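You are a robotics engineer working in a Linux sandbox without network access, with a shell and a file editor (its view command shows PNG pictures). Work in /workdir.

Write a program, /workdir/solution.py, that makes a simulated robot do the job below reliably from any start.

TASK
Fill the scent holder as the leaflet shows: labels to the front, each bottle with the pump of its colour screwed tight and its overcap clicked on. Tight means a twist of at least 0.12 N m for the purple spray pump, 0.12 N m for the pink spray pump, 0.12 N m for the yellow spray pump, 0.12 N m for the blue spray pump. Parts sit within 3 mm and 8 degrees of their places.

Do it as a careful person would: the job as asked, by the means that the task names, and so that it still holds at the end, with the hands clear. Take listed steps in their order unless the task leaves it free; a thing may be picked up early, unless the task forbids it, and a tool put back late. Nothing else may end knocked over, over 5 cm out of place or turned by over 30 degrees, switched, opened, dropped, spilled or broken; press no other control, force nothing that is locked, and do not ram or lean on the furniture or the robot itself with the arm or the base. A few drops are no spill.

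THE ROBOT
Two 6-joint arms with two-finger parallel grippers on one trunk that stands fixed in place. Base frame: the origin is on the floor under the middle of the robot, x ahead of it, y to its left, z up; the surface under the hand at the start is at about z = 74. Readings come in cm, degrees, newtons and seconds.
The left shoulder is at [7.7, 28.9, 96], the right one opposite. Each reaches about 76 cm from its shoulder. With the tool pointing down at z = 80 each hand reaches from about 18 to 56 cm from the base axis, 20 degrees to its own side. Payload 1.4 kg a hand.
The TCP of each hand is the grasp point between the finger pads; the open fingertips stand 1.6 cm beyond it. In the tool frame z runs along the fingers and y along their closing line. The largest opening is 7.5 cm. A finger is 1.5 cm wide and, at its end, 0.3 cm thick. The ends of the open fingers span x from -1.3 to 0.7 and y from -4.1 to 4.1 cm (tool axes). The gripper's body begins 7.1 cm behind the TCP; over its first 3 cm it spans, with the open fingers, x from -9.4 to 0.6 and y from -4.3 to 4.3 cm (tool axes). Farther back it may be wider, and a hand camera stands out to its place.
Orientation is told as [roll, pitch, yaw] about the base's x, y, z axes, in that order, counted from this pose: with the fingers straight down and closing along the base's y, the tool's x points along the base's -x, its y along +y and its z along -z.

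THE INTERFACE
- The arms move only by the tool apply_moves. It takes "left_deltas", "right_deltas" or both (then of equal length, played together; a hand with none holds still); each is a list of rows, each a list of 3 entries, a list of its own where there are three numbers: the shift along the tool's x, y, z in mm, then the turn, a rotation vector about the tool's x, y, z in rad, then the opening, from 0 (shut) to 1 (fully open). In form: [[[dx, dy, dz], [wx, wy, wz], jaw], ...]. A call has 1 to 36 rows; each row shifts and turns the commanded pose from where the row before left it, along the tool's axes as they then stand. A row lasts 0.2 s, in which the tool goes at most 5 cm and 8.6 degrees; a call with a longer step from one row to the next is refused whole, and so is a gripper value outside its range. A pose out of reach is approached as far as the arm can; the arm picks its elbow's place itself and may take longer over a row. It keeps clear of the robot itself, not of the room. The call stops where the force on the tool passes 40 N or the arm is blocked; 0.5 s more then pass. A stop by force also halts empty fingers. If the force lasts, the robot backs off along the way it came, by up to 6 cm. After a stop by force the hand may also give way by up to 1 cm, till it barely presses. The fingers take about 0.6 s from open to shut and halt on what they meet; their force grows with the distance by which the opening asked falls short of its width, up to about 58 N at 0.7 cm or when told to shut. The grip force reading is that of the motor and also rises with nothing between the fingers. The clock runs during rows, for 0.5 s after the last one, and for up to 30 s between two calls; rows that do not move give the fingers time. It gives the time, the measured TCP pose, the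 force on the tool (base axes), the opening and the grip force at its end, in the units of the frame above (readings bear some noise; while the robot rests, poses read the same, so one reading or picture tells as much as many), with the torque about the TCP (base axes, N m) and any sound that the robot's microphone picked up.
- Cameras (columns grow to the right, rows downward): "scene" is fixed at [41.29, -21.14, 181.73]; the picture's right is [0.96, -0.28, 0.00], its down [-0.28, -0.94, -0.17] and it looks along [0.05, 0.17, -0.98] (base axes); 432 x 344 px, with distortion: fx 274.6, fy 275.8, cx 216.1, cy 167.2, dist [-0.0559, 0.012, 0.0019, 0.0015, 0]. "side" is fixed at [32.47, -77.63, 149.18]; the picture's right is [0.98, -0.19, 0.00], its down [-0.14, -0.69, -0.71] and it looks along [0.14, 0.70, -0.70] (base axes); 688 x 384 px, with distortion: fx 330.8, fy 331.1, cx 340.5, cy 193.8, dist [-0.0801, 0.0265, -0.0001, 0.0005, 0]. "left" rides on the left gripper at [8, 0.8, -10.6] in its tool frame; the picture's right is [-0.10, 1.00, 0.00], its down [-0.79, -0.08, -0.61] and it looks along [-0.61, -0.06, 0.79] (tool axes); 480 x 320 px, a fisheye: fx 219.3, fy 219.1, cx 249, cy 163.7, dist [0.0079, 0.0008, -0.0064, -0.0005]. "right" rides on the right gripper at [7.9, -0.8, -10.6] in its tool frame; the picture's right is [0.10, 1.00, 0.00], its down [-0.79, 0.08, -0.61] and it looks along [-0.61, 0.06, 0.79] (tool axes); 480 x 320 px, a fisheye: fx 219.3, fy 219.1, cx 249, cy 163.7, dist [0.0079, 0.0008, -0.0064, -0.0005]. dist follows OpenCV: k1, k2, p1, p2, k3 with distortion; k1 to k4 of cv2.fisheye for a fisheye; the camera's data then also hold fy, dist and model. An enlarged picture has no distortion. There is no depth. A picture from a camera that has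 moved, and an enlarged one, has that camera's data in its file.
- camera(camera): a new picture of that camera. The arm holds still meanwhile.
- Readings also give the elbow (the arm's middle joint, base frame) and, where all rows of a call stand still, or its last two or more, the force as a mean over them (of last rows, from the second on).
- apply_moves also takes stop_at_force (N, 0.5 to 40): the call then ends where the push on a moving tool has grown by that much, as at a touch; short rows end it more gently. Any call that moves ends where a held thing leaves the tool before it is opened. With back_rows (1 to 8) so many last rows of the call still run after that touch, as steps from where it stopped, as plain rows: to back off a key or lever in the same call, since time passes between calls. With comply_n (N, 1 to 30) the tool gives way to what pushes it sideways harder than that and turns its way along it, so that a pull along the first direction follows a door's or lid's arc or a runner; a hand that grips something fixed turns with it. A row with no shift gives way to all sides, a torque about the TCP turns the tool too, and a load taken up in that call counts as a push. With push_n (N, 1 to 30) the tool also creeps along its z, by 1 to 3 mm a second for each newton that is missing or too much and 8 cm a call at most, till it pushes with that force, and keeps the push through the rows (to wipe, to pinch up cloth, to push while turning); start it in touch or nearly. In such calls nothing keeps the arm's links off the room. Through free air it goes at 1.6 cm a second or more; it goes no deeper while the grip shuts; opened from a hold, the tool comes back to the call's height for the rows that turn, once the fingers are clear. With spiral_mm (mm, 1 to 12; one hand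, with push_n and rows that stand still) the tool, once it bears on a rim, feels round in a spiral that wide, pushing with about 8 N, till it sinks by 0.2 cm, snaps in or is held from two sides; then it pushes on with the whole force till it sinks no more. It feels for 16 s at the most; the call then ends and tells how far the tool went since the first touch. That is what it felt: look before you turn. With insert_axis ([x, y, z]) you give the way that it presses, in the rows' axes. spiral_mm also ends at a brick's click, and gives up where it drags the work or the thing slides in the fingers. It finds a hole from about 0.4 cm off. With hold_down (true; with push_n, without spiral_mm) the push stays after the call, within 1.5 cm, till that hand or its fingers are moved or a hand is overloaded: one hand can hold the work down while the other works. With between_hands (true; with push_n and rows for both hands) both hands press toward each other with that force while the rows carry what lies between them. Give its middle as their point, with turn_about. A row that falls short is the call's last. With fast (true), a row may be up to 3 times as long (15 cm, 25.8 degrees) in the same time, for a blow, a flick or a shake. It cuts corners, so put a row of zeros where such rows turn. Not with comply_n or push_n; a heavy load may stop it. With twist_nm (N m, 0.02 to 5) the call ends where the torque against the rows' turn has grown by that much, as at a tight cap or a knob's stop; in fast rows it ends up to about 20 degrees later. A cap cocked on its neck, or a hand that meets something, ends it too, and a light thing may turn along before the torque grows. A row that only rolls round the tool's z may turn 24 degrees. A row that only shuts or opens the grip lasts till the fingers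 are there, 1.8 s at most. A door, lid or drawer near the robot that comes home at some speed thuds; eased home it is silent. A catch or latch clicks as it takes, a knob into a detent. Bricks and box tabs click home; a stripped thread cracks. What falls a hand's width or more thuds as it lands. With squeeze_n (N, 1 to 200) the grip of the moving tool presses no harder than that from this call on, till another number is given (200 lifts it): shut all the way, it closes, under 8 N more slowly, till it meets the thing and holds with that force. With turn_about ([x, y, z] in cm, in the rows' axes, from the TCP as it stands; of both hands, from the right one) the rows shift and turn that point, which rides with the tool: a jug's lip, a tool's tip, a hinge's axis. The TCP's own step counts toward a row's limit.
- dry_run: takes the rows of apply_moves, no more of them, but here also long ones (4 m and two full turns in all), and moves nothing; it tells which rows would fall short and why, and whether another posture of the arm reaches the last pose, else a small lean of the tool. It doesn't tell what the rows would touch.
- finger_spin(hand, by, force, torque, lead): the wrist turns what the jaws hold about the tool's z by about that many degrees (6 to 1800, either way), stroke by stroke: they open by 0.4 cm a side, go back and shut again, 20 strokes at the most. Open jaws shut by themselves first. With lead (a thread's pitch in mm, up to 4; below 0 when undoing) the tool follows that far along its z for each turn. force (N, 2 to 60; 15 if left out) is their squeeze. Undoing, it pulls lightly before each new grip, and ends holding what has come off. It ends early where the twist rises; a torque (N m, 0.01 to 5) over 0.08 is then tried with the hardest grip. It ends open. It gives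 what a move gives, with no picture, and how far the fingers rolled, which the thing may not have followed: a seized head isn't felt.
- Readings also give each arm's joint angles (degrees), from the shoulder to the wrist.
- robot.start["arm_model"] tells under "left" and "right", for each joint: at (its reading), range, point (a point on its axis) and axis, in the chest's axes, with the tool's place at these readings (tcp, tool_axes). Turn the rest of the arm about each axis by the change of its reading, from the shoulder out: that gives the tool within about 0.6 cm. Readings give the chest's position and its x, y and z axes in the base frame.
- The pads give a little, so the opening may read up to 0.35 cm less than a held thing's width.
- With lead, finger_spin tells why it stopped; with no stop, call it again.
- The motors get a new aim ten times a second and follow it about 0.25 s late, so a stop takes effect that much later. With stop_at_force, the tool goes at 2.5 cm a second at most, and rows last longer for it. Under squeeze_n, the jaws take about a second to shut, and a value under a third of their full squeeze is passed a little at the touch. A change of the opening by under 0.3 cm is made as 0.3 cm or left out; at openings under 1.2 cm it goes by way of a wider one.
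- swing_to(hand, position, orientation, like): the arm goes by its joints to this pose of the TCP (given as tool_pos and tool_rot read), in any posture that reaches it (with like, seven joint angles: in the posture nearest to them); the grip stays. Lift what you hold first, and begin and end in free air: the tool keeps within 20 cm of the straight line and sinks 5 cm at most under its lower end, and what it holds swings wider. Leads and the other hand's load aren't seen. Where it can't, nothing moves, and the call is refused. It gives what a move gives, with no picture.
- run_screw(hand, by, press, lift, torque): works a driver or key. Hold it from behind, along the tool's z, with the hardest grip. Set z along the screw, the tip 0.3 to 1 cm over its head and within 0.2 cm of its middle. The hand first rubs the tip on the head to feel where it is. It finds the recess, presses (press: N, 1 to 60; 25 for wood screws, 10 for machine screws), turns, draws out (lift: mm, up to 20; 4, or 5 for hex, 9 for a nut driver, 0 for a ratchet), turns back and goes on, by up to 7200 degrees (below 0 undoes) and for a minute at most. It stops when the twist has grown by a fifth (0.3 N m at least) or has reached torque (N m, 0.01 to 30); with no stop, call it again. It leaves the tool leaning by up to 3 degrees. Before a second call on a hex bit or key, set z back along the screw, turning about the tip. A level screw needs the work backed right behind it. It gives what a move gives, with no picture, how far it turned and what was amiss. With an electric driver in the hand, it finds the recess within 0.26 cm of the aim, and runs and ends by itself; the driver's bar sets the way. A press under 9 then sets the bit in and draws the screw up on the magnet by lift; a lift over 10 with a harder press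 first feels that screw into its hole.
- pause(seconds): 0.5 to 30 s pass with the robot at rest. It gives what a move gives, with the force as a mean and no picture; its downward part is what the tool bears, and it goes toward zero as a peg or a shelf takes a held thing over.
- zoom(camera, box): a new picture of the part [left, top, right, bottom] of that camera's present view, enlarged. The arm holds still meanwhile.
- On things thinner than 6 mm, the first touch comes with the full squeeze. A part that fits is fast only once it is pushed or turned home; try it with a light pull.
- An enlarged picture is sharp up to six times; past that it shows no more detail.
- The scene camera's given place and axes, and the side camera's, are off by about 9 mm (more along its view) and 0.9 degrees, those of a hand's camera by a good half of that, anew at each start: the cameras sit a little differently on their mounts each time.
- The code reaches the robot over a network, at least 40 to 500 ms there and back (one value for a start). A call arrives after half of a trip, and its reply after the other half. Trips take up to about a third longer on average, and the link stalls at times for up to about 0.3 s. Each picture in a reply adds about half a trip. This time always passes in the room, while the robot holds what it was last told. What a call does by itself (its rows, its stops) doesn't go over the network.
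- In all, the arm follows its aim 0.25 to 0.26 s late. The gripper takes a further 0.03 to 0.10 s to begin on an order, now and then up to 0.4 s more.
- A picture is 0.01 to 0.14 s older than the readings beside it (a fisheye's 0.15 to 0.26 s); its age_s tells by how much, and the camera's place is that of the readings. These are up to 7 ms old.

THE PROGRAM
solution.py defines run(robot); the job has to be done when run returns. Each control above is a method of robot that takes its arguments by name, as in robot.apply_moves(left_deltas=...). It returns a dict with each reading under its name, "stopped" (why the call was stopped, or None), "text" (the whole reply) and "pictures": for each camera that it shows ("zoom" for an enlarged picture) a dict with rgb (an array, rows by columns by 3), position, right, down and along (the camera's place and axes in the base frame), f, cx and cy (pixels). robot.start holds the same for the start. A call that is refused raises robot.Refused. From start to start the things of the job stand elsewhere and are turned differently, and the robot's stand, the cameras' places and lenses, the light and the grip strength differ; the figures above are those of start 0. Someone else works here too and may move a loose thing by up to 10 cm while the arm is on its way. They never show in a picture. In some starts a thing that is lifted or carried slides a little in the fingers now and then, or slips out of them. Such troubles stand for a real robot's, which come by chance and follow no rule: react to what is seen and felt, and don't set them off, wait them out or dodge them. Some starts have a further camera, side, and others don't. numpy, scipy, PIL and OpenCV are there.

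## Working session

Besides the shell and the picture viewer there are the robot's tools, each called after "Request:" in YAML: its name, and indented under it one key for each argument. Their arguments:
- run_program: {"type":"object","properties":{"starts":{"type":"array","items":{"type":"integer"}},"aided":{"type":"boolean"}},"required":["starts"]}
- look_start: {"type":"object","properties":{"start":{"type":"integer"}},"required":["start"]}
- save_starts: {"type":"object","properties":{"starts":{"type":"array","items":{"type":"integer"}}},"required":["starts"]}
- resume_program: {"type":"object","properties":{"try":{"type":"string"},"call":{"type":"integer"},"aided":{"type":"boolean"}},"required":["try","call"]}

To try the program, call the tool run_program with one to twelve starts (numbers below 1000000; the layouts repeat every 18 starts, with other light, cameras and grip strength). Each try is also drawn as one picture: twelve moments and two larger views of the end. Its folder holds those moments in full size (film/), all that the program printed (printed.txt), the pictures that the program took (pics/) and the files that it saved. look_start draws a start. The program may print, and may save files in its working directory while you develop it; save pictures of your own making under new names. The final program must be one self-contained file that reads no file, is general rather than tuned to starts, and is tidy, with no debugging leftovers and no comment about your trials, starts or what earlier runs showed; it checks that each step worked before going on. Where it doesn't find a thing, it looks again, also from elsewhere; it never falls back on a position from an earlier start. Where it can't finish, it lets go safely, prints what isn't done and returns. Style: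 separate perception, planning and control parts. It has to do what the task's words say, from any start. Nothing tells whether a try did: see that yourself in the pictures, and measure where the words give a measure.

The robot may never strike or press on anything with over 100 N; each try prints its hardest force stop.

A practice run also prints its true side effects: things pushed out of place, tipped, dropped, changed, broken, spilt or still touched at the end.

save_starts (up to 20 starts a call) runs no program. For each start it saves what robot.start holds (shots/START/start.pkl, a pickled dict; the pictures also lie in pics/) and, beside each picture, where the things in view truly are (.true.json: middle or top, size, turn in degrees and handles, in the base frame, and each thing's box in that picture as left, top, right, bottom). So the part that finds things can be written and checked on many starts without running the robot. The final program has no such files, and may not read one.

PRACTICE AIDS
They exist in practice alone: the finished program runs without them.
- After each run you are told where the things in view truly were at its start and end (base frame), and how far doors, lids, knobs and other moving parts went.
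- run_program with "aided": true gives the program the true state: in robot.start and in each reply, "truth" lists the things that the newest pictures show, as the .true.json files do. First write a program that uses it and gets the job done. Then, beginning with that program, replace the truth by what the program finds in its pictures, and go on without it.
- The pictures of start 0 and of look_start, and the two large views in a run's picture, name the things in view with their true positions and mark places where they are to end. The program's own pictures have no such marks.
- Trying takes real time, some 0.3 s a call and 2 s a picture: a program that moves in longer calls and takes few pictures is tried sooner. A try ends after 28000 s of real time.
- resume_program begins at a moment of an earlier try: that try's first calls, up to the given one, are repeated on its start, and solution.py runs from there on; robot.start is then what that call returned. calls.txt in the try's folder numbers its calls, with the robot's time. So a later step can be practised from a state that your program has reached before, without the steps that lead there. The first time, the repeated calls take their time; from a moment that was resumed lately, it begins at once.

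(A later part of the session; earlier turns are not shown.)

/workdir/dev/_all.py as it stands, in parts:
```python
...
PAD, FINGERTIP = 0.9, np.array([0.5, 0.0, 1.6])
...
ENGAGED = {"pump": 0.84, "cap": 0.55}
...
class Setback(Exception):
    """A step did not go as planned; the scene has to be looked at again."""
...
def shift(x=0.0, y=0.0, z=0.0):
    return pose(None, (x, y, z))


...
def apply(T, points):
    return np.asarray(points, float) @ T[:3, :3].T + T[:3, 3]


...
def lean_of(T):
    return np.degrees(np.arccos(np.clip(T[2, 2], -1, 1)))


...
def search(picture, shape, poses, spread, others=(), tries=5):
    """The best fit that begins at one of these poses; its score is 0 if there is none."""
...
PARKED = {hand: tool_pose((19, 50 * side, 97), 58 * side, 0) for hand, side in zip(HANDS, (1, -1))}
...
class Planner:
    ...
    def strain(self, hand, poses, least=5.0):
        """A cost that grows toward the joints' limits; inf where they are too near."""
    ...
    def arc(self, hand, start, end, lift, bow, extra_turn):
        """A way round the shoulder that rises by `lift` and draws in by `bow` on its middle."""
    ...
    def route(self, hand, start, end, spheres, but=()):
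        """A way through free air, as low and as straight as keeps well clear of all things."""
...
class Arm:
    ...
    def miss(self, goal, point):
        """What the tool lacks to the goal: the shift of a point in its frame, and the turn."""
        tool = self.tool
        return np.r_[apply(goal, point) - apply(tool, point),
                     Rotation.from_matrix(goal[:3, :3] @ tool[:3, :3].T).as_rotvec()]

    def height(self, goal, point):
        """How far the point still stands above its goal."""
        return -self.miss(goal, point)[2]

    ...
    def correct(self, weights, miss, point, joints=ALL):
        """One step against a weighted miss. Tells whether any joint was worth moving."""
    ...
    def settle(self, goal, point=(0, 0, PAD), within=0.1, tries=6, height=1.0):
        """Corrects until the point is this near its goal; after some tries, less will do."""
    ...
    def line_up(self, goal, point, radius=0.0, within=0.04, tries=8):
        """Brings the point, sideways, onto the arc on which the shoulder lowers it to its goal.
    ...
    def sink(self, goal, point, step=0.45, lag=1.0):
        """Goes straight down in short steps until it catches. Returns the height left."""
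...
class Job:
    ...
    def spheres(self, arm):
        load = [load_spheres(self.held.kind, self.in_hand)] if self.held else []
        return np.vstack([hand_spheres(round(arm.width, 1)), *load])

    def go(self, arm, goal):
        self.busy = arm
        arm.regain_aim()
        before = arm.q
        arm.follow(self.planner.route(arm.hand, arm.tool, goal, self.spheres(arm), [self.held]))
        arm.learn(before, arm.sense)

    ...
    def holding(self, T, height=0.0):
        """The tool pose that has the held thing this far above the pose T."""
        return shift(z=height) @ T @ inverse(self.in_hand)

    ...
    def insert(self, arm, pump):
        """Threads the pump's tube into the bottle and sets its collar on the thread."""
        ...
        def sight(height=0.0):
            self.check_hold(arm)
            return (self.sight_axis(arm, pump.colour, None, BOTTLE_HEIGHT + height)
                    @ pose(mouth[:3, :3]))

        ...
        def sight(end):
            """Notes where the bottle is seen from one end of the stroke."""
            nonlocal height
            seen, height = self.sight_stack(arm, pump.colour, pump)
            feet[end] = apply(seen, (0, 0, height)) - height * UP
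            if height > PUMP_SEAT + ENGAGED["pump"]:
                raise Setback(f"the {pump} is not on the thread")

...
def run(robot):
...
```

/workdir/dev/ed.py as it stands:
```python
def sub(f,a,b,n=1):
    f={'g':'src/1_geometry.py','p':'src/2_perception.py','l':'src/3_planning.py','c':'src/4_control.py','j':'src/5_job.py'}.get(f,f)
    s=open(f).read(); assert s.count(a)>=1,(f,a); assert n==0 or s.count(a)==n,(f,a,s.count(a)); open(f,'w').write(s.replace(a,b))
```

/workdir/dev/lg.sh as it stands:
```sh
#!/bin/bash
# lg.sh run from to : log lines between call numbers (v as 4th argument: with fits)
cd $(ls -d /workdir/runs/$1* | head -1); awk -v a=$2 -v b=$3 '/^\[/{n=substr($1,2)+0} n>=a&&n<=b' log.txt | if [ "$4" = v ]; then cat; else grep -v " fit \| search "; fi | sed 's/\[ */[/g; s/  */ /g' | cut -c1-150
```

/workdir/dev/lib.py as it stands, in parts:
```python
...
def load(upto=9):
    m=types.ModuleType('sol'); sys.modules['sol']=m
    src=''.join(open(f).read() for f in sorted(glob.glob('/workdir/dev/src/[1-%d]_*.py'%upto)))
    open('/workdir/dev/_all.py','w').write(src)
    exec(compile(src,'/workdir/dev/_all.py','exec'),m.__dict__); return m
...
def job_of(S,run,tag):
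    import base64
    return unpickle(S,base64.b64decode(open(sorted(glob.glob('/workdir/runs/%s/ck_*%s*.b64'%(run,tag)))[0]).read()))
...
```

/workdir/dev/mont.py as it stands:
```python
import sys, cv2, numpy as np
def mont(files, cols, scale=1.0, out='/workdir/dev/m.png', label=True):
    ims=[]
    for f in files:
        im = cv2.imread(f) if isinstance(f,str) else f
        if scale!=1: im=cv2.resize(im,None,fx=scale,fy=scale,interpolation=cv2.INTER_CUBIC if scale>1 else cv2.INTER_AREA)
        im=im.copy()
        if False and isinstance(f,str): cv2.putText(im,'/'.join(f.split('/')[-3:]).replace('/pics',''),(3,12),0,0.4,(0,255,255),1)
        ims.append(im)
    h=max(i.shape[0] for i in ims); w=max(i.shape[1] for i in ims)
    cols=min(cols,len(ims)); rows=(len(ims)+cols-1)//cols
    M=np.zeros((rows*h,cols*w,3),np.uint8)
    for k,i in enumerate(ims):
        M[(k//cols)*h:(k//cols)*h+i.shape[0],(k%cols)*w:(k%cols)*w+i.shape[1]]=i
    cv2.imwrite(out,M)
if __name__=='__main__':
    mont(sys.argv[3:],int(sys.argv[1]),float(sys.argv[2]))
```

View /workdir/dev/m.png

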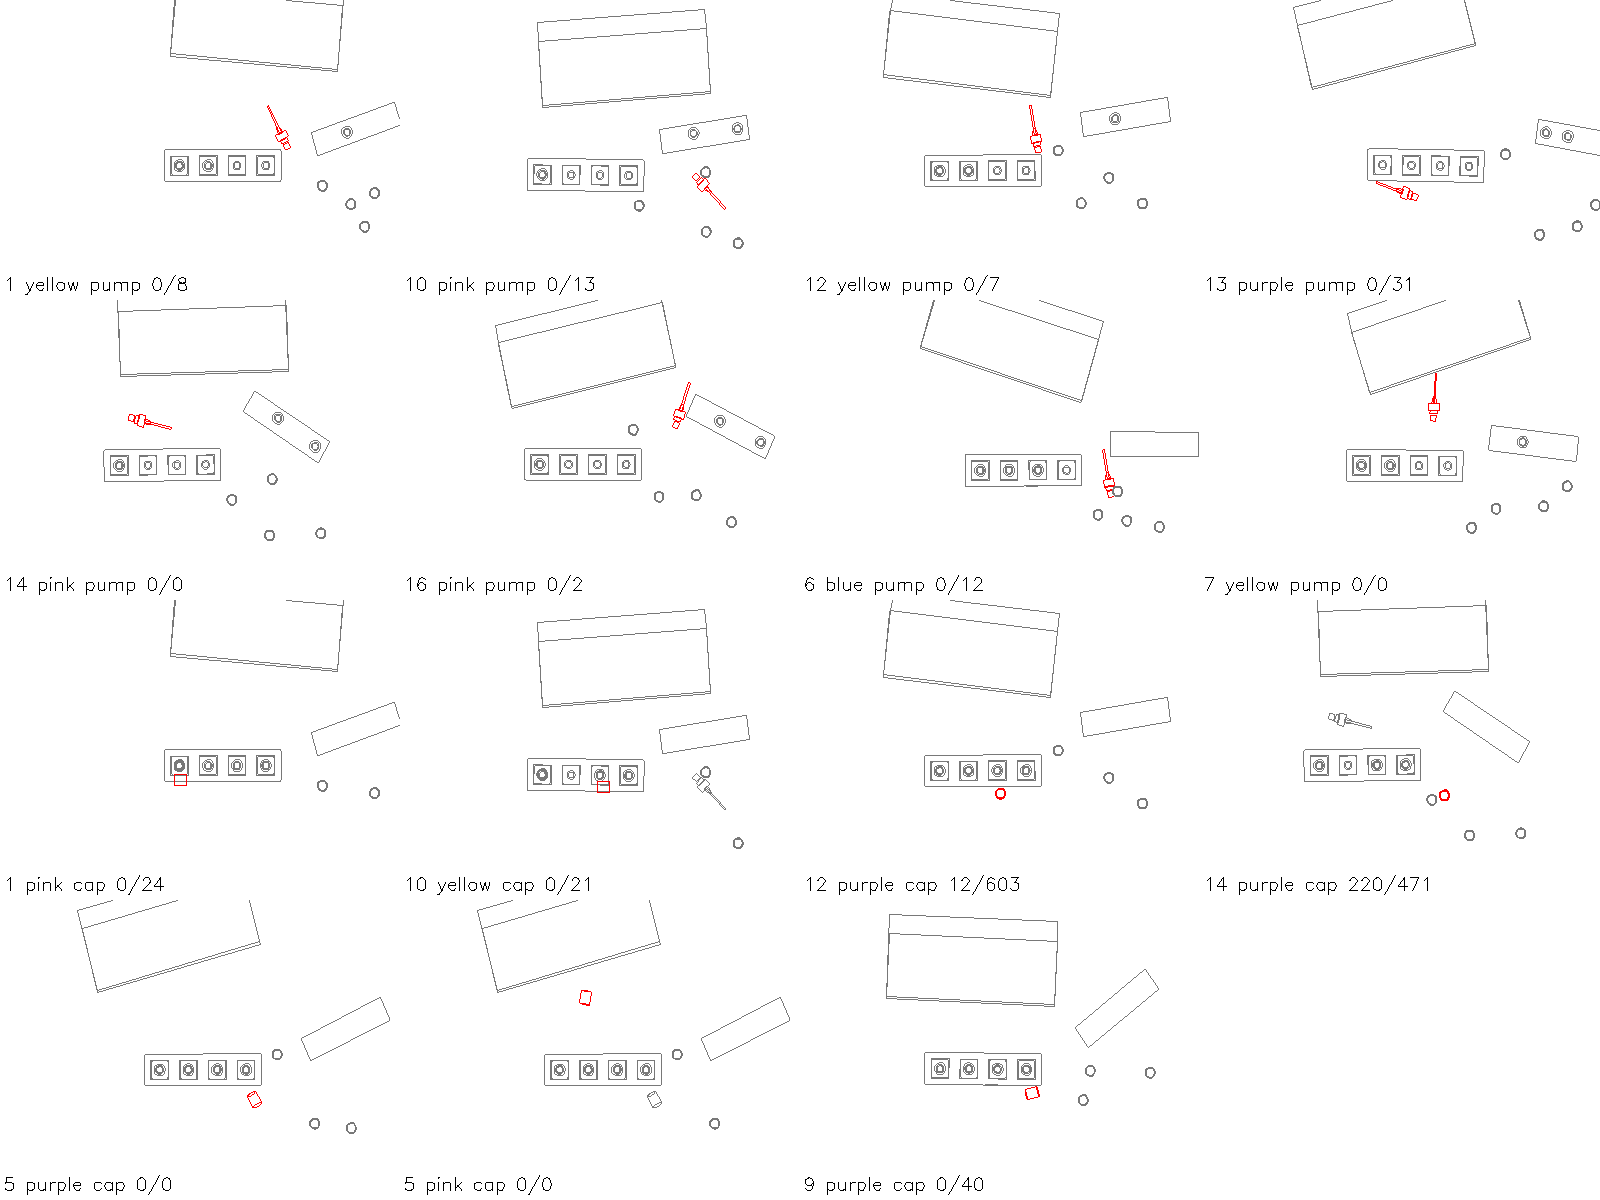

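```bash
cd /workdir/dev && cat ov.sh; python3 - <<'E'
import glob,subprocess
fs=[]
for r,a,b in (('040_start1',1170,1173),('040_start10',1016,1019),('040_start5',1032,1035),('040_start9',1232,1235),('040_start5',1074,1077)):
    f=[x for x in sorted(glob.glob('/workdir/runs/%s/o*.jpg'%r)) if a<=int(x.split('/')[-1][1:5])<=b]; print(r,len(f)); fs+=f[-3:]
subprocess.run(['python3','mont.py','5','0.65']+fs)
E
```

```text
#!/bin/bash
# ov.sh dir from to [cols scale]
cd $(ls -d /workdir/runs/$1* | head -1); python3 /workdir/dev/mont.py ${4:-5} ${5:-0.7} $(ls o*.jpg | awk -v a=$2 -v b=$3 '{n=substr($0,2,4)+0; if(n>=a&&n<=b)print}' | head -${6:-20})
040_start1 20
040_start10 2
040_start5 10
040_start9 14
040_start5 14
```

View /workdir/dev/m.png

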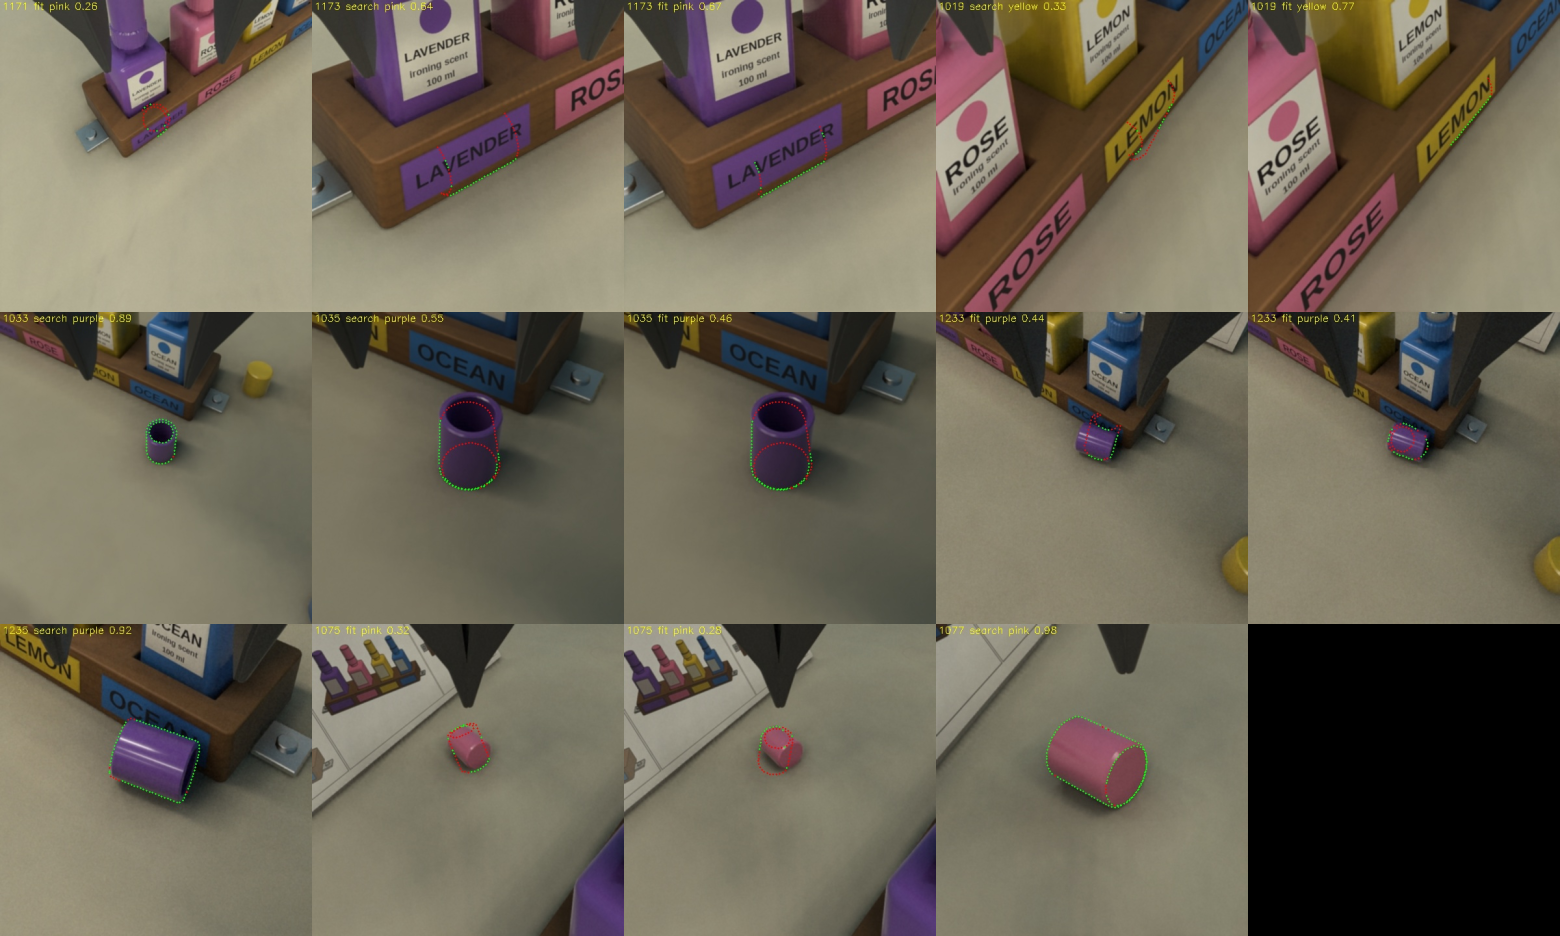

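```bash
cd /workdir/dev && sed -n 1,330p src/2_perception.py
```

```text
# ======================================================================================
# Perception
# ======================================================================================

TABLE_COLOUR = np.array([0.66, 0.64, 0.54])
# Hue, its tolerance and the least saturation of each paint.
PAINTS = {"purple": (272, 28, 0.16), "pink": (345, 20, 0.18), "yellow": (48.5, 9, 0.38),
          "blue": (211, 9, 0.42), "wood": (27, 14, 0.32)}
# Where a glossy face mirrors the table, only a tint of its paint is left.
TINTS = {"purple": (0.1, -0.7, 0.7), "pink": (0.7, -0.7, 0.0), "yellow": (0.45, 0.35, -0.8),
         "blue": (-0.7, 0.0, 0.7)}

Body = namedtuple("Body", "shape pose")
Edge = namedtuple("Edge", "points pixels normals paint gloss")
Fit = namedtuple("Fit", "pose score frame information")
Sighting = namedtuple("Sighting", "camera joints of_holder seen frame weight")


def ramp(value, width):
    return np.clip(0.5 + value / width, 0, 1)


class Picture:
    """A white-balanced picture without distortion, with the pose of its camera."""

    def __init__(self, rgb, focal, centre, camera, joints=None):
        self.rgb = cv2.GaussianBlur(np.float32(rgb), (0, 0), 0.7)
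        self.focal, self.centre = focal, np.array(centre)
        self.camera, self.joints = camera, joints
        self.size = np.array(rgb.shape[1::-1])
        self.masks = {}

    @property
    def eye(self):
        return self.camera[:3, 3]

    @cached_property
    def hsv(self):
        return cv2.split(cv2.cvtColor(cv2.GaussianBlur(self.rgb, (0, 0), 0.8), cv2.COLOR_RGB2HSV))

    def local(self, points):
        return (points - self.eye) @ self.camera[:3, :3]

    def pixels(self, points):
        local = self.local(points)
        return self.centre + self.focal * local[..., :2] / np.maximum(local[..., 2:], 0.5)

    def holds(self, pixels, margin=1):
        return ((pixels > margin) & (pixels < self.size - 1 - margin)).all(-1)

    def read(self, image, pixels):
        x, y = np.moveaxis(np.clip(pixels + 0.5, 0, self.size - 1).astype(int), -1, 0)
        return image[y, x]

    def mask(self, paint):
        """How much each pixel looks like this paint, from 0 to 1."""
        if paint not in self.masks:
            hue, saturation, value = self.hsv
            if paint in PAINTS:
                middle, width, least = PAINTS[paint]
                mask = (ramp(width - abs(wrap(hue - middle)), 0.6 * width)
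                        * ramp(saturation - least, 0.14) * ramp(value - 0.07, 0.05))
            elif paint == "white":
                mask = ramp(0.17 - saturation, 0.1) * ramp(value - 0.3, 0.1)
            elif paint == "dark":
                mask = ramp(0.3 - value, 0.1) * ramp(0.3 - saturation, 0.15)
            else:
                detail = abs(value - cv2.GaussianBlur(value, (0, 0), 3)) / (value + 0.05)
                mask = (ramp(cv2.blur(np.minimum(detail, 0.1), (15, 15)) - 0.012, 0.016)
                        * ramp(0.25 - saturation, 0.15) * ramp(value - 0.3, 0.1))
                mask = cv2.dilate(mask, np.ones((25, 25)))
                mask = cv2.dilate(cv2.erode(mask, np.ones((91, 91))), np.ones((51, 51)))
            self.masks[paint] = np.float32(mask)
        return self.masks[paint]


def in_line(eye, points, bodies):
    """The solids, with their poses, that lie near a sight line to these points."""
    lines = (points - eye) / np.linalg.norm(points - eye, axis=1, keepdims=True)
    for body in bodies:
        for solid in body.shape:
            toward = apply(body.pose, solid.middle) - eye
            aside = toward @ toward - (lines @ toward).max(initial=0) ** 2
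            if solid.facing is None and aside < (solid.radius + 0.6) ** 2:
                yield solid, body.pose


def hidden(eye, points, bodies, margin=0.1):
    """Which of these points lie behind one of the bodies."""
    out = np.zeros(len(points), bool)
    for solid, T in in_line(eye, points, bodies):
        back = inverse(T)
        out |= solid.entry(apply(back, eye), apply(back, points), margin) < 0.995
    return out


class Cameras:
    """Takes pictures, and gives each the camera's calibrated pose."""

    def __init__(self, robot, calibration):
        self.robot, self.calibration = robot, calibration
        self.lenses = robot.start["pictures"]
        self.gains = {name: self.white_balance(name) for name in self.lenses}

    def size(self, name):
        return np.array(self.lenses[name]["rgb"].shape[1::-1])

    def lens_pixels(self, name, camera, points):
        """Where points fall in the camera's own, distorted picture."""
        lens, local = self.lenses[name], apply(inverse(camera), points)
        k = lens["dist"]
        radius = np.hypot(local[:, 0], local[:, 1]) + 1e-9
        angle = np.arctan2(radius, local[:, 2])
        if lens["model"] == "fisheye":
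            bent = angle * np.polyval([*k[::-1], 1], np.minimum(angle, 1.3) ** 2)
        else:
            slope = np.tan(np.minimum(angle, 1.1))
            bent = slope * (1 + k[0] * slope ** 2 + k[1] * slope ** 4)
        return [lens["cx"], lens["cy"]] + local[:, :2] * (lens["f"] * bent / radius)[:, None]

    def white_balance(self, name):
        lens = self.lenses[name]
        table = corners(np.arange(28, 62), np.arange(-50, 50), [TABLE])
        pixels = self.lens_pixels(name, camera_pose(lens), table).round().astype(int)
        x, y = pixels[((pixels > 0) & (pixels < self.size(name))).all(1)].T
        colours = lens["rgb"][y, x].astype(float)
        bright = colours[colours.sum(1) >= np.percentile(colours.sum(1), 45)]
        return TABLE_COLOUR / np.median(bright, 0)

    def zoom(self, name, low, high):
        box = [float(v) for v in (*low, *high)]
        data = ask(self.robot, "zoom", camera=name, box=box)["pictures"]["zoom"]
        joints = None
        if name in HANDS:
            model = self.calibration.models[name]
            joints = model.chain.inverse(camera_pose(data) @ inverse(model.given_mount))[0]
        return Picture(data["rgb"] * self.gains[name], data["f"], (data["cx"], data["cy"]),
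                       self.calibration.camera(name, joints), joints)

    def close_up(self, name, camera, points):
        """An enlarged picture of these points, or of as many as are in view."""
        size = self.size(name)
        pixels = np.clip(self.lens_pixels(name, camera, points), 0, size)
        aspect = size.min() if name in HANDS else size
        span = np.clip((np.ptp(pixels, axis=0) + 8) / aspect, 0.25 if name in HANDS else 0.17, 1)
        span = span.max() * aspect
        low = np.clip((pixels.min(0) + pixels.max(0) - span) / 2, 0, size - span)
        return self.zoom(name, low, low + span)

    def overview(self, name):
        """A wide picture; that of a fixed camera is pieced together from enlarged ones."""
        size = self.size(name)
        if name in HANDS:
            low = (size - size.min()) / 2
            return self.zoom(name, low, size - low)
        focal, centre, span = 3 * self.lenses[name]["f"], 1.5 * size, size * 0.355
        canvas = np.zeros((*(3 * size[::-1]), 3), np.float32)
        for place in itertools.product((0, 0.5, 1), repeat=2):
            low = place * (size - span)
            tile = self.zoom(name, low, low + span)
            scale = focal / tile.focal
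            warp = np.c_[scale * np.eye(2), centre - scale * tile.centre]
            cv2.warpAffine(tile.rgb, warp, canvas.shape[1::-1], canvas,
                           borderMode=cv2.BORDER_TRANSPARENT)
        return Picture(canvas, focal, centre, tile.camera)


def silhouette(picture, points, spacing, margin):
    """Points along the outline of a convex solid, with the outward normals in the picture."""
    depth = picture.local(points)[:, 2]
    pixels = picture.pixels(points)
    first = cv2.convexHull(np.float32(pixels), returnPoints=False).ravel()
    second = np.roll(first, -1)
    sides = pixels[second] - pixels[first]
    lengths = np.linalg.norm(sides, axis=1) + 1e-9
    ends = np.r_[0, np.cumsum(lengths)]
    steps = np.arange(spacing / 2, ends[-1], max(spacing, ends[-1] / 1500))
    side = np.searchsorted(ends, steps) - 1
    part = (steps - ends[side]) / lengths[side]
    a, b = first[side], second[side]
    near, far = np.maximum(depth[a], 0.5), np.maximum(depth[b], 0.5)
    part = (part * near / (part * near + (1 - part) * far))[:, None]
    normals = sides[side, ::-1] * [1, -1] / lengths[side, None]
    normals *= np.sign(((pixels[a] - pixels[first].mean(0)) * normals).sum())
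    found = points[a] * (1 - part) + points[b] * part
    keep = picture.holds(picture.pixels(found), margin) & (np.minimum(near, far) > 1)
    return found[keep], normals[keep]


def visible_edges(picture, body, others, spacing=5, margin=4):
    """The parts of the body's outlines that should show in the picture."""
    edges, eye = [], apply(inverse(body.pose), picture.eye)
    for solid in body.shape:
        toward = eye - solid.middle
        flat = solid.facing is not None
        if solid.paint is None or flat and toward @ solid.facing < 0.15 * np.linalg.norm(toward):
            continue
        points, normals = silhouette(picture, apply(body.pose, solid.points), spacing, margin)
        pixel_size = picture.local(points)[:, 2:] / picture.focal
        outward = 3 * pixel_size * normals @ picture.camera[:3, :2].T
        keep = np.ones(len(points), bool)
        own = Body([other for other in body.shape if other is not solid], body.pose)
        for other, T in in_line(picture.eye, points, [own, *others]):
            back = inverse(T)
            start, is_own = apply(back, picture.eye), T is body.pose
            if flat and is_own:
                keep &= other.entry(start, apply(back, points), -0.05) > 0.995
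                continue
            outside, inside = (other.entry(start, apply(back, points + sign * outward),
                                           0.0 if is_own else 0.1) for sign in (1, -1))
            keep &= inside > 0.995
            keep &= outside == np.inf if other.paint == solid.paint else is_own | (outside > 0.99)
        if keep.any():
            gloss = 0.2 / pixel_size.mean() if solid.paint in COLOURS and not flat else 0
            edges.append(Edge(apply(inverse(body.pose), points[keep]),
                              picture.pixels(points[keep]), normals[keep], solid.paint, gloss))
    return edges


def find_edge(picture, edge, reach):
    """Searches across an expected edge: the offsets in pixels, and how sure each is."""
    fine = 2 if reach <= 6 else 1
    across = np.arange(-reach - 13, reach + 6.01, 1 / fine)
    places = np.float32(edge.pixels[:, None] + edge.normals[:, None] * across[None, :, None])
    along = np.float32(edge.normals[:, None, ::-1] * [1, -1])

    def profile(image):
        return sum(cv2.remap(image, places + step * along, None, cv2.INTER_LINEAR,
                             borderMode=cv2.BORDER_REPLICATE) for step in (-1.2, 0, 1.2)) / 3

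    def beside(values, sign):
        return sum(np.roll(values, -sign * step * fine, 1) for step in (2, 3, 4)) / 3

    colours = profile(picture.rgb)
    change = np.roll(colours, -fine, 1) - np.roll(colours, fine, 1)
    strength = np.linalg.norm(change, axis=2)
    if edge.paint == "hole":
        inner, outer = beside(colours.sum(2), -1), beside(colours.sum(2), 1)
        strength = np.maximum(change.sum(2), 0) / 1.7
        weight = np.clip(4 * (outer - inner) / (outer + 0.05), 0, 1)
    elif edge.paint in ("any", "print"):
        weight = np.ones_like(strength)
    else:
        paint = profile(picture.mask(edge.paint))
        inner, band = beside(paint, -1), int(min(edge.gloss, 8) * fine)
        if band > 1:
            inner = 0.4 * inner + 0.6 * maximum_filter1d(inner, band, 1, origin=(band - 1) // 2)
        if edge.paint in TINTS:
            tint = colours / (colours.sum(2, keepdims=True) + 0.05) @ TINTS[edge.paint]
            inner = np.maximum(inner, 0.55 * ramp(beside(tint, -1) - beside(tint, 1) - 0.02, 0.02))
        weight = np.clip(1.3 * inner, 0, 1) * (1 - 0.85 * beside(paint, 1))
    peak = (strength >= np.roll(strength, 1, 1)) & (strength >= np.roll(strength, -1, 1))
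    merit = (np.sqrt(strength) * weight * peak * (abs(across) <= reach)
             * np.exp(-0.5 * (across / (1.2 * reach)) ** 2))
    rows, best = np.arange(len(merit)), np.clip(merit.argmax(1), 1, len(across) - 2)
    before, top, after = (strength[rows, best + step] for step in (-1, 0, 1))
    between = np.clip(0.5 * (before - after) / (before - 2 * top + after - 1e-9), -0.5, 0.5)
    sure = ramp(top - 0.035, 0.04) * ramp(weight[rows, best] - 0.4, 0.5) * (merit[rows, best] > 0)
    return across[best] + between / fine, sure


def fit(picture, body, spread, others=(), reach=0.5, frame=None):
    """Moves a body so that its outlines meet the picture's edges.

    `spread` tells how far it may be off (cm and degrees) in `frame`, by default the base's
    axes at its middle. `reach` (cm) is how far edges are first looked for.
    """
    middle = apply(body.pose, body.shape[0].middle)
    frame = shift(*middle) if frame is None else frame
    anchor = inverse(frame) @ body.pose
    prior = np.diag(np.r_[spread[:3], np.radians(spread[3:])] ** -2.0)
    first = np.clip(reach * picture.focal / np.linalg.norm(middle - picture.eye), 4, 48)
    x, T = np.zeros(6), body.pose
    for pixels in [first / 2 ** k for k in range(4) if first / 2 ** k > 3.5] + [3, 3]:
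        edges = visible_edges(picture, Body(body.shape, T), others)
        if sum(len(edge.points) for edge in edges) < 8:
            return Fit(body.pose, 0.0, frame, np.zeros((6, 6)))
        offsets, sure = np.hstack([find_edge(picture, edge, round(pixels)) for edge in edges])
        points, seen, normals = (np.vstack([edge[k] for edge in edges]) for k in range(3))
        seen = seen + normals * offsets[:, None]
        for step in range(4):
            placed = apply(T, points)
            local = picture.local(placed)
            misses = ((seen - picture.pixels(placed)) * normals).sum(1)
            scale = max(0.7, pixels / (2 + 2 * step))
            weights = sure / (1 + (misses / scale) ** 2) ** 2 / (6 * scale ** 2)
            slope = np.c_[normals, -(normals * local[:, :2]).sum(1) / local[:, 2]]
            slope = slope * picture.focal / local[:, 2:] @ picture.camera[:3, :3].T @ frame[:3, :3]
            jacobian = np.c_[slope, np.cross(apply(inverse(frame), placed) - x[:3], slope)]
            information = jacobian.T @ (jacobian * weights[:, None])
            x += np.linalg.solve(information + prior, jacobian.T @ (weights * misses) - prior @ x)
            T = frame @ from_twist(x) @ anchor
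    score = np.mean(np.minimum(2 * sure, 1) * (abs(misses) < 1.8))
    return Fit(T, score, frame, information)


def track(picture, body, spread, others=(), frame=None):
    """Fits a body near its pose; while it fits badly, also from starts ever farther aside."""
    near = np.vstack([np.eye(3), -np.eye(3)]) / 2
    far = sorted(corners(*[np.linspace(-1.8, 1.8, 7)] * 2, [0]), key=np.linalg.norm)
    loose = np.maximum(spread, (0.8, 0.8, 0.8, 2, 2, 2))
    best = fit(picture, body, spread, others, frame=frame)
    for steps, leeway, enough in ((near, spread, 0.85), (far, loose, 0.72)):
        for step in steps @ picture.camera[:3, :3].T:
            if best.score < enough:
                found = fit(picture, Body(body.shape, shift(*step) @ body.pose), leeway, others,
                            frame=None if frame is None else shift(*step) @ frame)
                best = found if found.score > best.score + 0.06 else best
    return best


def height_on_axis(picture, shape, base, heights, others):
    """How high above a pose, and on its axis, a round thing stands; and the fit's score."""
    fits = [fit(picture, Body(shape, base @ shift(z=height)), (0.04, 0.04, 0.3, 0.1, 0.1, 0.1),
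                others, 0.25) for height in heights]
    best = max(fits, key=lambda found: found.score)
    return apply(inverse(base), best.pose[:3, 3])[2], best.score


def screen(picture, paint, bodies):
    """For each pixel, the depth beyond which it tells nothing about a thing of this paint."""
    out = np.full(picture.rgb.shape[:2], np.inf, np.float32)
    layers = []
    for body in bodies:
        for solid in body.shape:
            points = apply(body.pose, solid.points)
            depths = picture.local(points)[:, 2]
            if depths.min() > 1 and (solid.facing is None or solid.paint == paint):
```

```bash
cd /workdir/dev && cp -r src src_bak6 && cat > t53.py <<'E'
import glob,re,numpy as np
out={'insert':[], 'cover':[]}; leans={'insert':[], 'cover':[], 'seat':[]}
for f in sorted(glob.glob('/workdir/runs/03[89]_*/log.txt')):
    mode=None; zs=[]
    for l in open(f):
        m=re.match(r'\[(\d+) \S+\] (insert|cover|seat|release|screw|click|pick|set_down)\b',l)
        if m: mode=m[2]; zs=[]; continue
        if mode in out and ' stack ' in l:
            z=float(re.search(r'xyz \[([^\]]*)\]',l)[1].split()[2]); zs.append(z)
            if len(zs)>1: out[mode].append((z-zs[0],z-zs[-2],f.split('/')[-2],l[:8]))
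        if mode in leans and ' held ' in l:
            leans[mode].append((float(l.split()[-1]),f.split('/')[-2],l[:8]))
for k,v in out.items():
    a=np.array([x[:2] for x in v]); print(k,len(a),a.std(0).round(2),np.percentile(a[:,0],[1,50,99]).round(2),[(round(x[0],2),)+x[2:] for x in sorted(v)[-5:]])
for k,v in leans.items(): print(k,len(v),np.percentile([x[0] for x in v],[50,90,99]),sorted(v)[-5:])
E
python3 t53.py
```

```text
Traceback (most recent call last):
  File "/workdir/dev/t53.py", line 12, in <module>
    leans[mode].append((float(l.split()[-1]),f.split('/')[-2],l[:8]))
                        ~~~~~^^^^^^^^^^^^^^^
ValueError: could not convert string to float: 'one'
```

```bash
cd /workdir/dev && sed -i "s/if mode in leans and ' held ' in l:/if mode in leans and ' held ' in l and 'lean' in l:/" t53.py && python3 t53.py
```

```text
insert 412 [0.13 0.09] [-0.44 -0.05  0.15] [(0.15, '039_start14', '[895 166'), (0.18, '038_start10', '[756 146'), (0.19, '039_start14', '[875 163'), (0.24, '039_start14', '[867 162'), (1.35, '039_start14', '[920 169')]
cover 284 [0.06 0.07] [-0.18 -0.01  0.13] [(0.13, '038_start2', '[1447 29'), (0.13, '038_start8', '[1202 22'), (0.13, '039_start18', '[1232 25'), (0.16, '038_start5', '[976 184'), (0.19, '038_start5', '[964 182')]
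insert 508 [0.5   1.2   2.093] [(2.1, '039_start18', '[386 776'), (2.3, '038_start5', '[533 939'), (2.9, '038_start4', '[482 861'), (3.0, '038_start5', '[529 935'), (14.5, '038_start10', '[758 146')]
cover 382 [0.7   2.3   3.238] [(3.2, '039_start2', '[1191 25'), (3.4, '038_start7', '[1260 23'), (4.2, '039_start14', '[1112 21'), (15.6, '039_start15', '[1326 24'), (23.2, '038_start8', '[1153 21')]
seat 452 [0.4   0.9   1.849] [(1.9, '038_start1', '[214 428'), (1.9, '038_start3', '[133 237'), (1.9, '039_start17', '[271 550'), (1.9, '039_start8', '[247 465'), (3.1, '038_start2', '[355 722')]
```

```bash
cd /workdir/dev && ./lg.sh 039_start14 858 935 | grep -v "twist" | cut -c1-130 | head -50; echo; ./lg.sh 038_start10 750 775 | cut -c1-130 | head -20; echo;  ./lg.sh 039_start15 1310 1345 | cut -c1-130 | head -24; echo; ./lg.sh 038_start8 1140 1170 | cut -c1-130 | head -22
```

```text
[858 1618s] line_up [-0.17 -0.17 -0.4 ] -> [0.03 -0.07 -0.24] 0.07 in 2
[862 1623s] plunge -0.24 [0.15 0.12 0.24] [-4.6 -8.5 -1.1] in 4
[865 1628s] sink -0.51 [0.12 0.06 0.51] [3.7 6.5 0.2] in 3
[865 1628s] FED purple pump 0.70 tries 1 [0. 0.]
[866 1628s] held 1 0.90 [0.03 -0.01 -0. ] [-0.06 0.13 0. ] xyz [48.72 19.85 87.38] yaw 45.2 lean 1.2
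[867 1628s] stack 0.00 xyz [48.69 19.79 74.59] yaw -90.3 lean 0.4
[870 1634s] sink -0.05 [-0.1 -0.2 0.05] [-0.9 -0.6 0.1] in 3
[871 1634s] held 1 0.90 [0.03 -0. -0. ] [-0.02 -0.01 0.01] xyz [48.84 20.03 85.65] yaw 45.4 lean 0.8
[872 1634s] stack 0.00 xyz [48.68 19.76 74.46] yaw -90.3 lean 0.7
[873 1637s] settle [0.08 -0.14 -0.88] -> [-0.07 -0.01 -0.19] 0.14 in 1
[874 1637s] held 1 0.90 [0.04 0. -0. ] [0.04 -0.03 0. ] xyz [48.98 19.89 84.96] yaw 45.3 lean 0.3
[875 1637s] stack 0.00 xyz [48.61 19.83 74.54] yaw -90.3 lean 0.5
[878 1642s] line_up [-0.16 0.03 -0.6 ] -> [-0.05 -0.09 -0.57] 0.01 in 3
[885 1652s] plunge 0.73 [-0.18 -0.16 -0.73] [-2.9 -5. 3.6] in 7
[891 1660s] hoist -0.51 [-0.32 -0.35 -0.51] [2. 4.1 -2.3] in 6
[893 1663s] settle [-0.04 -0.22 -0.26] -> [0.08 0.05 -0.02] 0.10 in 1
[894 1663s] held 1 0.88 [0.04 -0. 0.01] [0.24 0.23 0.01] xyz [48.87 19.92 84.86] yaw 45.6 lean 0.4
[895 1663s] stack 0.00 xyz [48.62 19.9 74.5 ] yaw -90.1 lean 0.5
[901 1673s] line_up [0.07 0.11 -0.56] -> [-0.08 -0.13 -0.79] 0.02 in 6
[909 1684s] plunge 0.76 [-0.3 -0.24 -0.76] [-5.4 -7.1 4.1] in 8
[914 1691s] hoist -0.07 [-0.36 -0.32 -0.07] [4.9 7. -2. ] in 5
[918 1699s] settle [-0.27 -0.3 0.16] -> [0.08 0.05 -0.05] 0.09 in 3
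[919 1699s] held 1 0.88 [0.02 -0.01 -0.02] [0.14 0.01 0. ] xyz [48.63 19.87 84.82] yaw 45.6 lean 0.2
[920 1699s] stack 0.00 xyz [48.59 19.96 75.7 ] yaw -90.0 lean 0.6
[921 1700s] plunge -0.26 [0.07 0.03 0.26] [-0.4 -2.7 0.2] in 1
[921 1700s] FED purple pump 0.90 tries 2 [0.04 0.01]
[921 1700s] release right
[924 1706s] screw purple pump
[924 1706s] Stroke(hand='left', lean=5, first=np.int64(100), last=np.int64(-125))
[924 1706s] go right xyz [19. -50. 97.] head -58 lean 0
[926 1718s] go left xyz [48.7 20.2 91.5] head 100 lean 5
[928 1724s] stack 9.06 xyz [48.41 20.28 74.88] yaw -90.3 lean 0.5
[929 1726s] settle [0.11 -0.08 0.2 ] -> [0.11 -0.08 0.2 ] 0.15 in 0
[932 1730s] stack 9.06 xyz [48.51 20.41 74.84] yaw -90.3 lean 0.5
[933 1733s] settle [0.18 0.18 0.29] -> [0.03 0.1 0.04] 0.11 in 1

[750 1452s] stack 0.00 xyz [46.48 7.22 74.57] yaw -90.9 lean 0.4
[754 1461s] settle [0.23 -0.15 -0.49] -> [0.87 0.73 3.25] 2.26 in 4
[755 1461s] held 1 0.83 [-0.03 0.05 0.03] [1.33 0.2 0.01] xyz [45.67 6.41 88.47] yaw 54.6 lean 1.1
[756 1461s] stack 0.00 xyz [46.87 7.02 74.75] yaw -90.1 lean 0.5
[756 1461s] plunge -2.21 [1.27 0.47 2.21] [6.6 6.2 1.5] in 0
[757 1464s] sink -0.88 [0.12 -0.26 0.88] [0. 2.3 1.6] in 1
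[757 1464s] FED pink pump 0.70 tries 0 [0. 0.]
[758 1464s] held 1 0.89 [-0.37 0.2 0.05] [8.36 16.07 -0.04] xyz [46.28 6.75 87.2 ] yaw 55.5 lean 14.5
[759 1464s] stack 0.00 xyz [46.78 7.02 74.45] yaw -89.9 lean 0.4
[760 1467s] sink -0.75 [1.13 0.82 0.75] [2. 1.5 -1.4] in 1
[761 1467s] held 1 0.78 [0.03 -0.01 0.13] [-0.32 -0.36 -0.01] xyz [45.71 6.19 84.93] yaw 54.3 lean 1.9
[762 1467s] SETBACK the pink bottle is not in its pocket ['sight', 'sight_axis', '<lambda>', 'sight_stack']
[762 1467s] release right
[765 1475s] TROUBLE pink pump the pink bottle is not in its pocket
[765 1475s] CHECKPOINT rec
[765 1475s] recover pink pump
[766 1476s] withdraw right
[768 1481s] find pink pump
[768 1481s] go right xyz [19. -50. 97.] head -58 lean 0

[1310 2428s] settle [0.49 0.18 -1.59] -> [-0.15 -0.07 0.03] 0.17 in 2
[1311 2428s] held 1 0.61 [0.05 0.01 -0.02] [0.11 -0.49 -0.03] xyz [47.24 -7.53 87.61] yaw 9.5 lean 0.7
[1312 2428s] stack 8.50 xyz [47.08 -7.54 74.7 ] yaw -93.6 lean 0.3
[1314 2432s] line_up [-0.16 -0.13 -0.47] -> [-0.14 -0.07 -0.49] 0.07 in 2
[1318 2438s] plunge -0.32 [0.16 0.02 0.32] [-2.7 -1.3 1.4] in 4
[1318 2438s] FED pink cap 0.70 tries 1 [0. 0.]
[1319 2438s] held 1 0.74 [0.04 0.02 -0.04] [-0.36 0.58 0.06] xyz [46.91 -7.66 86.07] yaw 9.5 lean 2.4
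[1320 2438s] stack 8.50 xyz [47.02 -7.5 74.6 ] yaw -93.5 lean 0.4
[1324 2447s] settle [0.15 0.04 -0.1 ] -> [0.36 0.05 0.36] 0.43 in 4
[1325 2447s] held 1 0.59 [0.05 0.01 -0.34] [-0.16 -0.07 -0.06] xyz [46.68 -7.66 85.37] yaw 9.1 lean 0.1
[1326 2447s] held 4 0.86 [0.54 0.36 -0.45] [-7.88 13.59 0.02] xyz [47.1 -7.23 85.26] yaw 8.3 lean 15.6
[1327 2447s] stack 8.50 xyz [47.08 -7.5 74.72] yaw -93.0 lean 0.3
[1332 2456s] plunge -0.37 [-0.23 -0.33 0.37] [-4.3 -2. 3. ] in 5
[1332 2456s] FED pink cap 0.86 tries 0 [0. 0.]
[1332 2456s] release right
[1335 2461s] click pink cap
[1335 2461s] go right xyz [47.2 -7.6 92.5] head 20 lean 15
[1337 2464s] stack 10.08 xyz [47.07 -7.57 74.88] yaw -92.9 lean 0.4
[1342 2477s] settle [0.23 0.09 -0.12] -> [-0.06 0.03 0.03] 0.07 in 3
[1342 2477s] line_up [-0.06 0.03 -0.57] -> [-0.06 0.03 -0.57] 0.08 in 0

[1140 2099s] line_up [0.09 -0.05 -0.72] -> [-0.18 0.06 -0.96] 0.04 in 3
[1147 2109s] plunge 0.62 [-0.12 0.16 -0.62] [-9. 4.4 5.1] in 7
[1148 2110s] hoist -0.09 [-0.34 0.24 -0.09] [4.3 -3.4 -1.2] in 1
[1151 2114s] settle [-0.3 0.11 0.14] -> [-0.07 -0.03 0.1 ] 0.10 in 2
[1152 2114s] held 1 0.54 [-0.09 -0.01 -0.02] [-0.34 0.1 -0.01] xyz [47.31 0.26 86.1 ] yaw -85.1 lean 0.2
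[1153 2114s] held 4 0.88 [0.15 -0.04 -0.81] [-0.12 23.28 0.03] xyz [4.731e+01 2.000e-02 8.531e+01] yaw -85.0 lean 23.2
[1154 2114s] stack 8.50 xyz [47.14 0.18 74.87] yaw -91.7 lean 0.2
[1155 2116s] plunge -0.20 [-0.05 0.17 0.2 ] [-1.7 1. 1.8] in 1
[1155 2116s] FED yellow cap 0.86 tries 1 [0. -0.13]
[1155 2116s] release left
[1158 2121s] click yellow cap
[1158 2121s] go left xyz [46.9 0.1 92.5] head -40 lean 20
[1160 2125s] stack 10.07 xyz [46.94 0.1 74.93] yaw -92.8 lean 0.6
[1162 2131s] settle [0.04 -0.13 0.16] -> [0.04 -0.13 0.16] 0.20 in 0
[1163 2133s] line_up [0.04 -0.13 -0.44] -> [-0.04 0.06 -0.41] 0.02 in 1
[1166 2137s] plunge 0.96 [0.01 0.05 -0.96] [-6.7 5.1 1.6] in 3
[1167 2138s] press [-2. 2. 5.2] [0.03 0.06 0.07] []
[1168 2140s] press [-5.1 5. 8.7] [0.06 0.03 0.17] []
[1169 2141s] press [-2.2 1.8 11.9] [0.11 0.03 0.26] []
[1170 2142s] TEXT heard: snap
[1170 2142s] press [-0.6 0.8 15.7] [0.12 -0.01 0.42] ['snap']
```

```bash
cd /workdir/dev && python3 - <<'E'
import glob,subprocess
fs=[]
for a in (875,895,920,928):
    f=[x for x in sorted(glob.glob('/workdir/runs/039_start14/o*.jpg')) if a==int(x.split('/')[-1][1:5])]; fs+=f[-1:]
subprocess.run(['python3','mont.py','4','1.0']+fs)
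E
cat a1.py; ./lg.sh 039_start14 874 921 v | grep " fit " | cut -c1-120
```

```text
import re,glob,sys
for f in sorted(glob.glob('/workdir/runs/%s*/log.txt'%sys.argv[1]),key=lambda f:int(f.split('start')[1].split('/')[0])):
    L=open(f).read().split('\n'); print(f.split('/')[-2]); cur=None; pl=[]
    for i,l in enumerate(L):
        w=l.split()
        if len(w)<3: continue
        if w[2] in('seat','insert','cover'): cur=' '.join(w[2:])+' '+L[i+1+(('[19.' in L[i+1].replace('[ ','[')) )].split('xyz')[-1]; pl=[]
        if w[2]=='plunge': pl.append(w[3])
        if w[2]=='FED' or 'does not go in' in l and w[2]=='SETBACK':
            if sys.argv[2] in cur and (len(sys.argv)<4 or sys.argv[3] in l or 'SETB' in l): print('  ',w[0],cur,'|',' '.join(pl),'|',' '.join(w[8:])[:30])
            pl=[]
[875 1637s] fit purple 0.88 xyz [48.61 19.83 74.54] yaw -90.3 lean 0.5
[895 1663s] fit purple 0.88 xyz [48.62 19.9 74.5 ] yaw -90.1 lean 0.5
[920 1699s] fit purple 0.85 xyz [48.59 19.96 75.7 ] yaw -90.0 lean 0.6
```

View /workdir/dev/m.png

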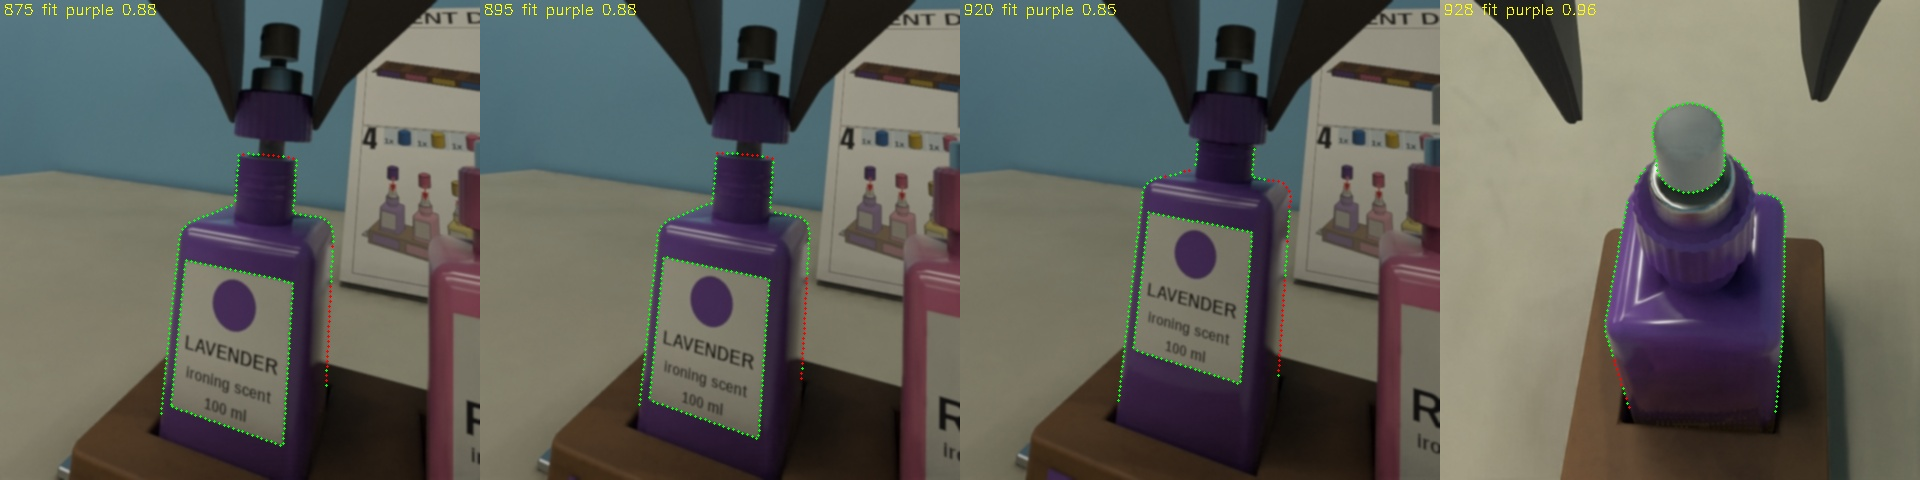

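```bash
cd /workdir/dev && python3 - <<'E'
from ed import sub
sub('c','''    def settle(self, goal, point=(0, 0, PAD), within=0.1, tries=6, height=1.0):
        """Corrects until the point is this near its goal; after some tries, less will do."""
''','''    def settle(self, goal, point=(0, 0, PAD), within=0.1, tries=6, height=1.0, dip=np.inf):
        """Corrects until the point is this near its goal; after some tries, less will do.

        A point that has got `dip` below its goal is left there.
        """
''')
sub('c','''            if left < enough or not self.correct(weights, miss, point):
''','''            if left < enough or miss[2] > dip or not self.correct(weights, miss, point):
''')
sub('c','''        for attempt in range(tries + 1):
            if self.height(goal, point) < 0.2:
''','''        for attempt in range(tries + 1):
            if self.height(goal, point) < -PAST:
                return
            if self.height(goal, point) < 0.2:
''')
sub('g','''ENGAGED = {"pump": 0.84, "cap": 0.55}
''','''ENGAGED = {"pump": 0.84, "cap": 0.55}
# Up to this height above its seat, it stays on the bottle when it is let go.
CAPTIVE = {"pump": 4.0, "cap": 1.9}
# A thing this far below an edge has got past it.
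PAST = 0.3
''')
sub('j','''        the thing must then go down freely to that depth.
        """''','''        the thing must then go down freely to that depth. If the edge comes up with the thing,
        the two have joined, and are set down again.
        """''')
sub('j','''        gate = sight()
        for offset in offsets:''','''        gate = first = sight()
        for offset in offsets:''')
sub('j','''lead, 0.22, 4, 0.6)
            gate = sight()
            lead = apply(self.in_hand, point)
            if arm.height(self.holding(gate), lead) > -0.3:
                arm.line_up(shift(*offset) @ self.holding(gate), lead, radius, within)
''','''lead, 0.22, 4, 0.6, 0.5 + PAST)
            gate = sight()
            lead = apply(self.in_hand, point)
            if gate[2, 3] > first[2, 3] + 0.45 and self.held.kind in CAPTIVE and not onward:
                arm.sink(self.holding(first, -depth), lead)
                return offset
            if arm.height(self.holding(gate), lead) > -PAST and lean_of(self.held.pose) > 12:
                raise Setback(f"the {self.held} has tilted in the fingers")
            arm.line_up(shift(*offset) @ self.holding(gate), lead, radius, within)
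''')
sub('j','''        if self.held and self.held.kind in ENGAGED:''','''        if self.held and self.held.kind in CAPTIVE:''')
sub('j','''off[2] < ENGAGED[self.held.kind] + 1.3:''','''off[2] < CAPTIVE[self.held.kind]:''')
sub('l','''        best, best_lack = None, 2.2
        for shape in shapes:
            path = self.arc(hand, start, end, *shape)
            if np.isfinite(self.strain(hand, path, 0.5)).all():
''','''        best, best_lack = None, 2.2
        cornered = np.isinf(self.strain(hand, start, 0.5)[0])
        for shape in shapes:
            path = self.arc(hand, start, end, *shape)
            if np.isfinite(self.strain(hand, path, 0.5)[5 * cornered:]).all():
''')
E
python3 - <<'E'
import sys; sys.path.insert(0,'/workdir/dev')
from lib import *; S=load(); globals().update({k:v for k,v in S.__dict__.items() if not k.startswith('__')})
job=job_of(S,'040_start2','1102_rec'); a=job.arms['right']
print(len(job.planner.route('right',a.tool,PARKED['right'],job.spheres(a))))
E
```

```text
33
```

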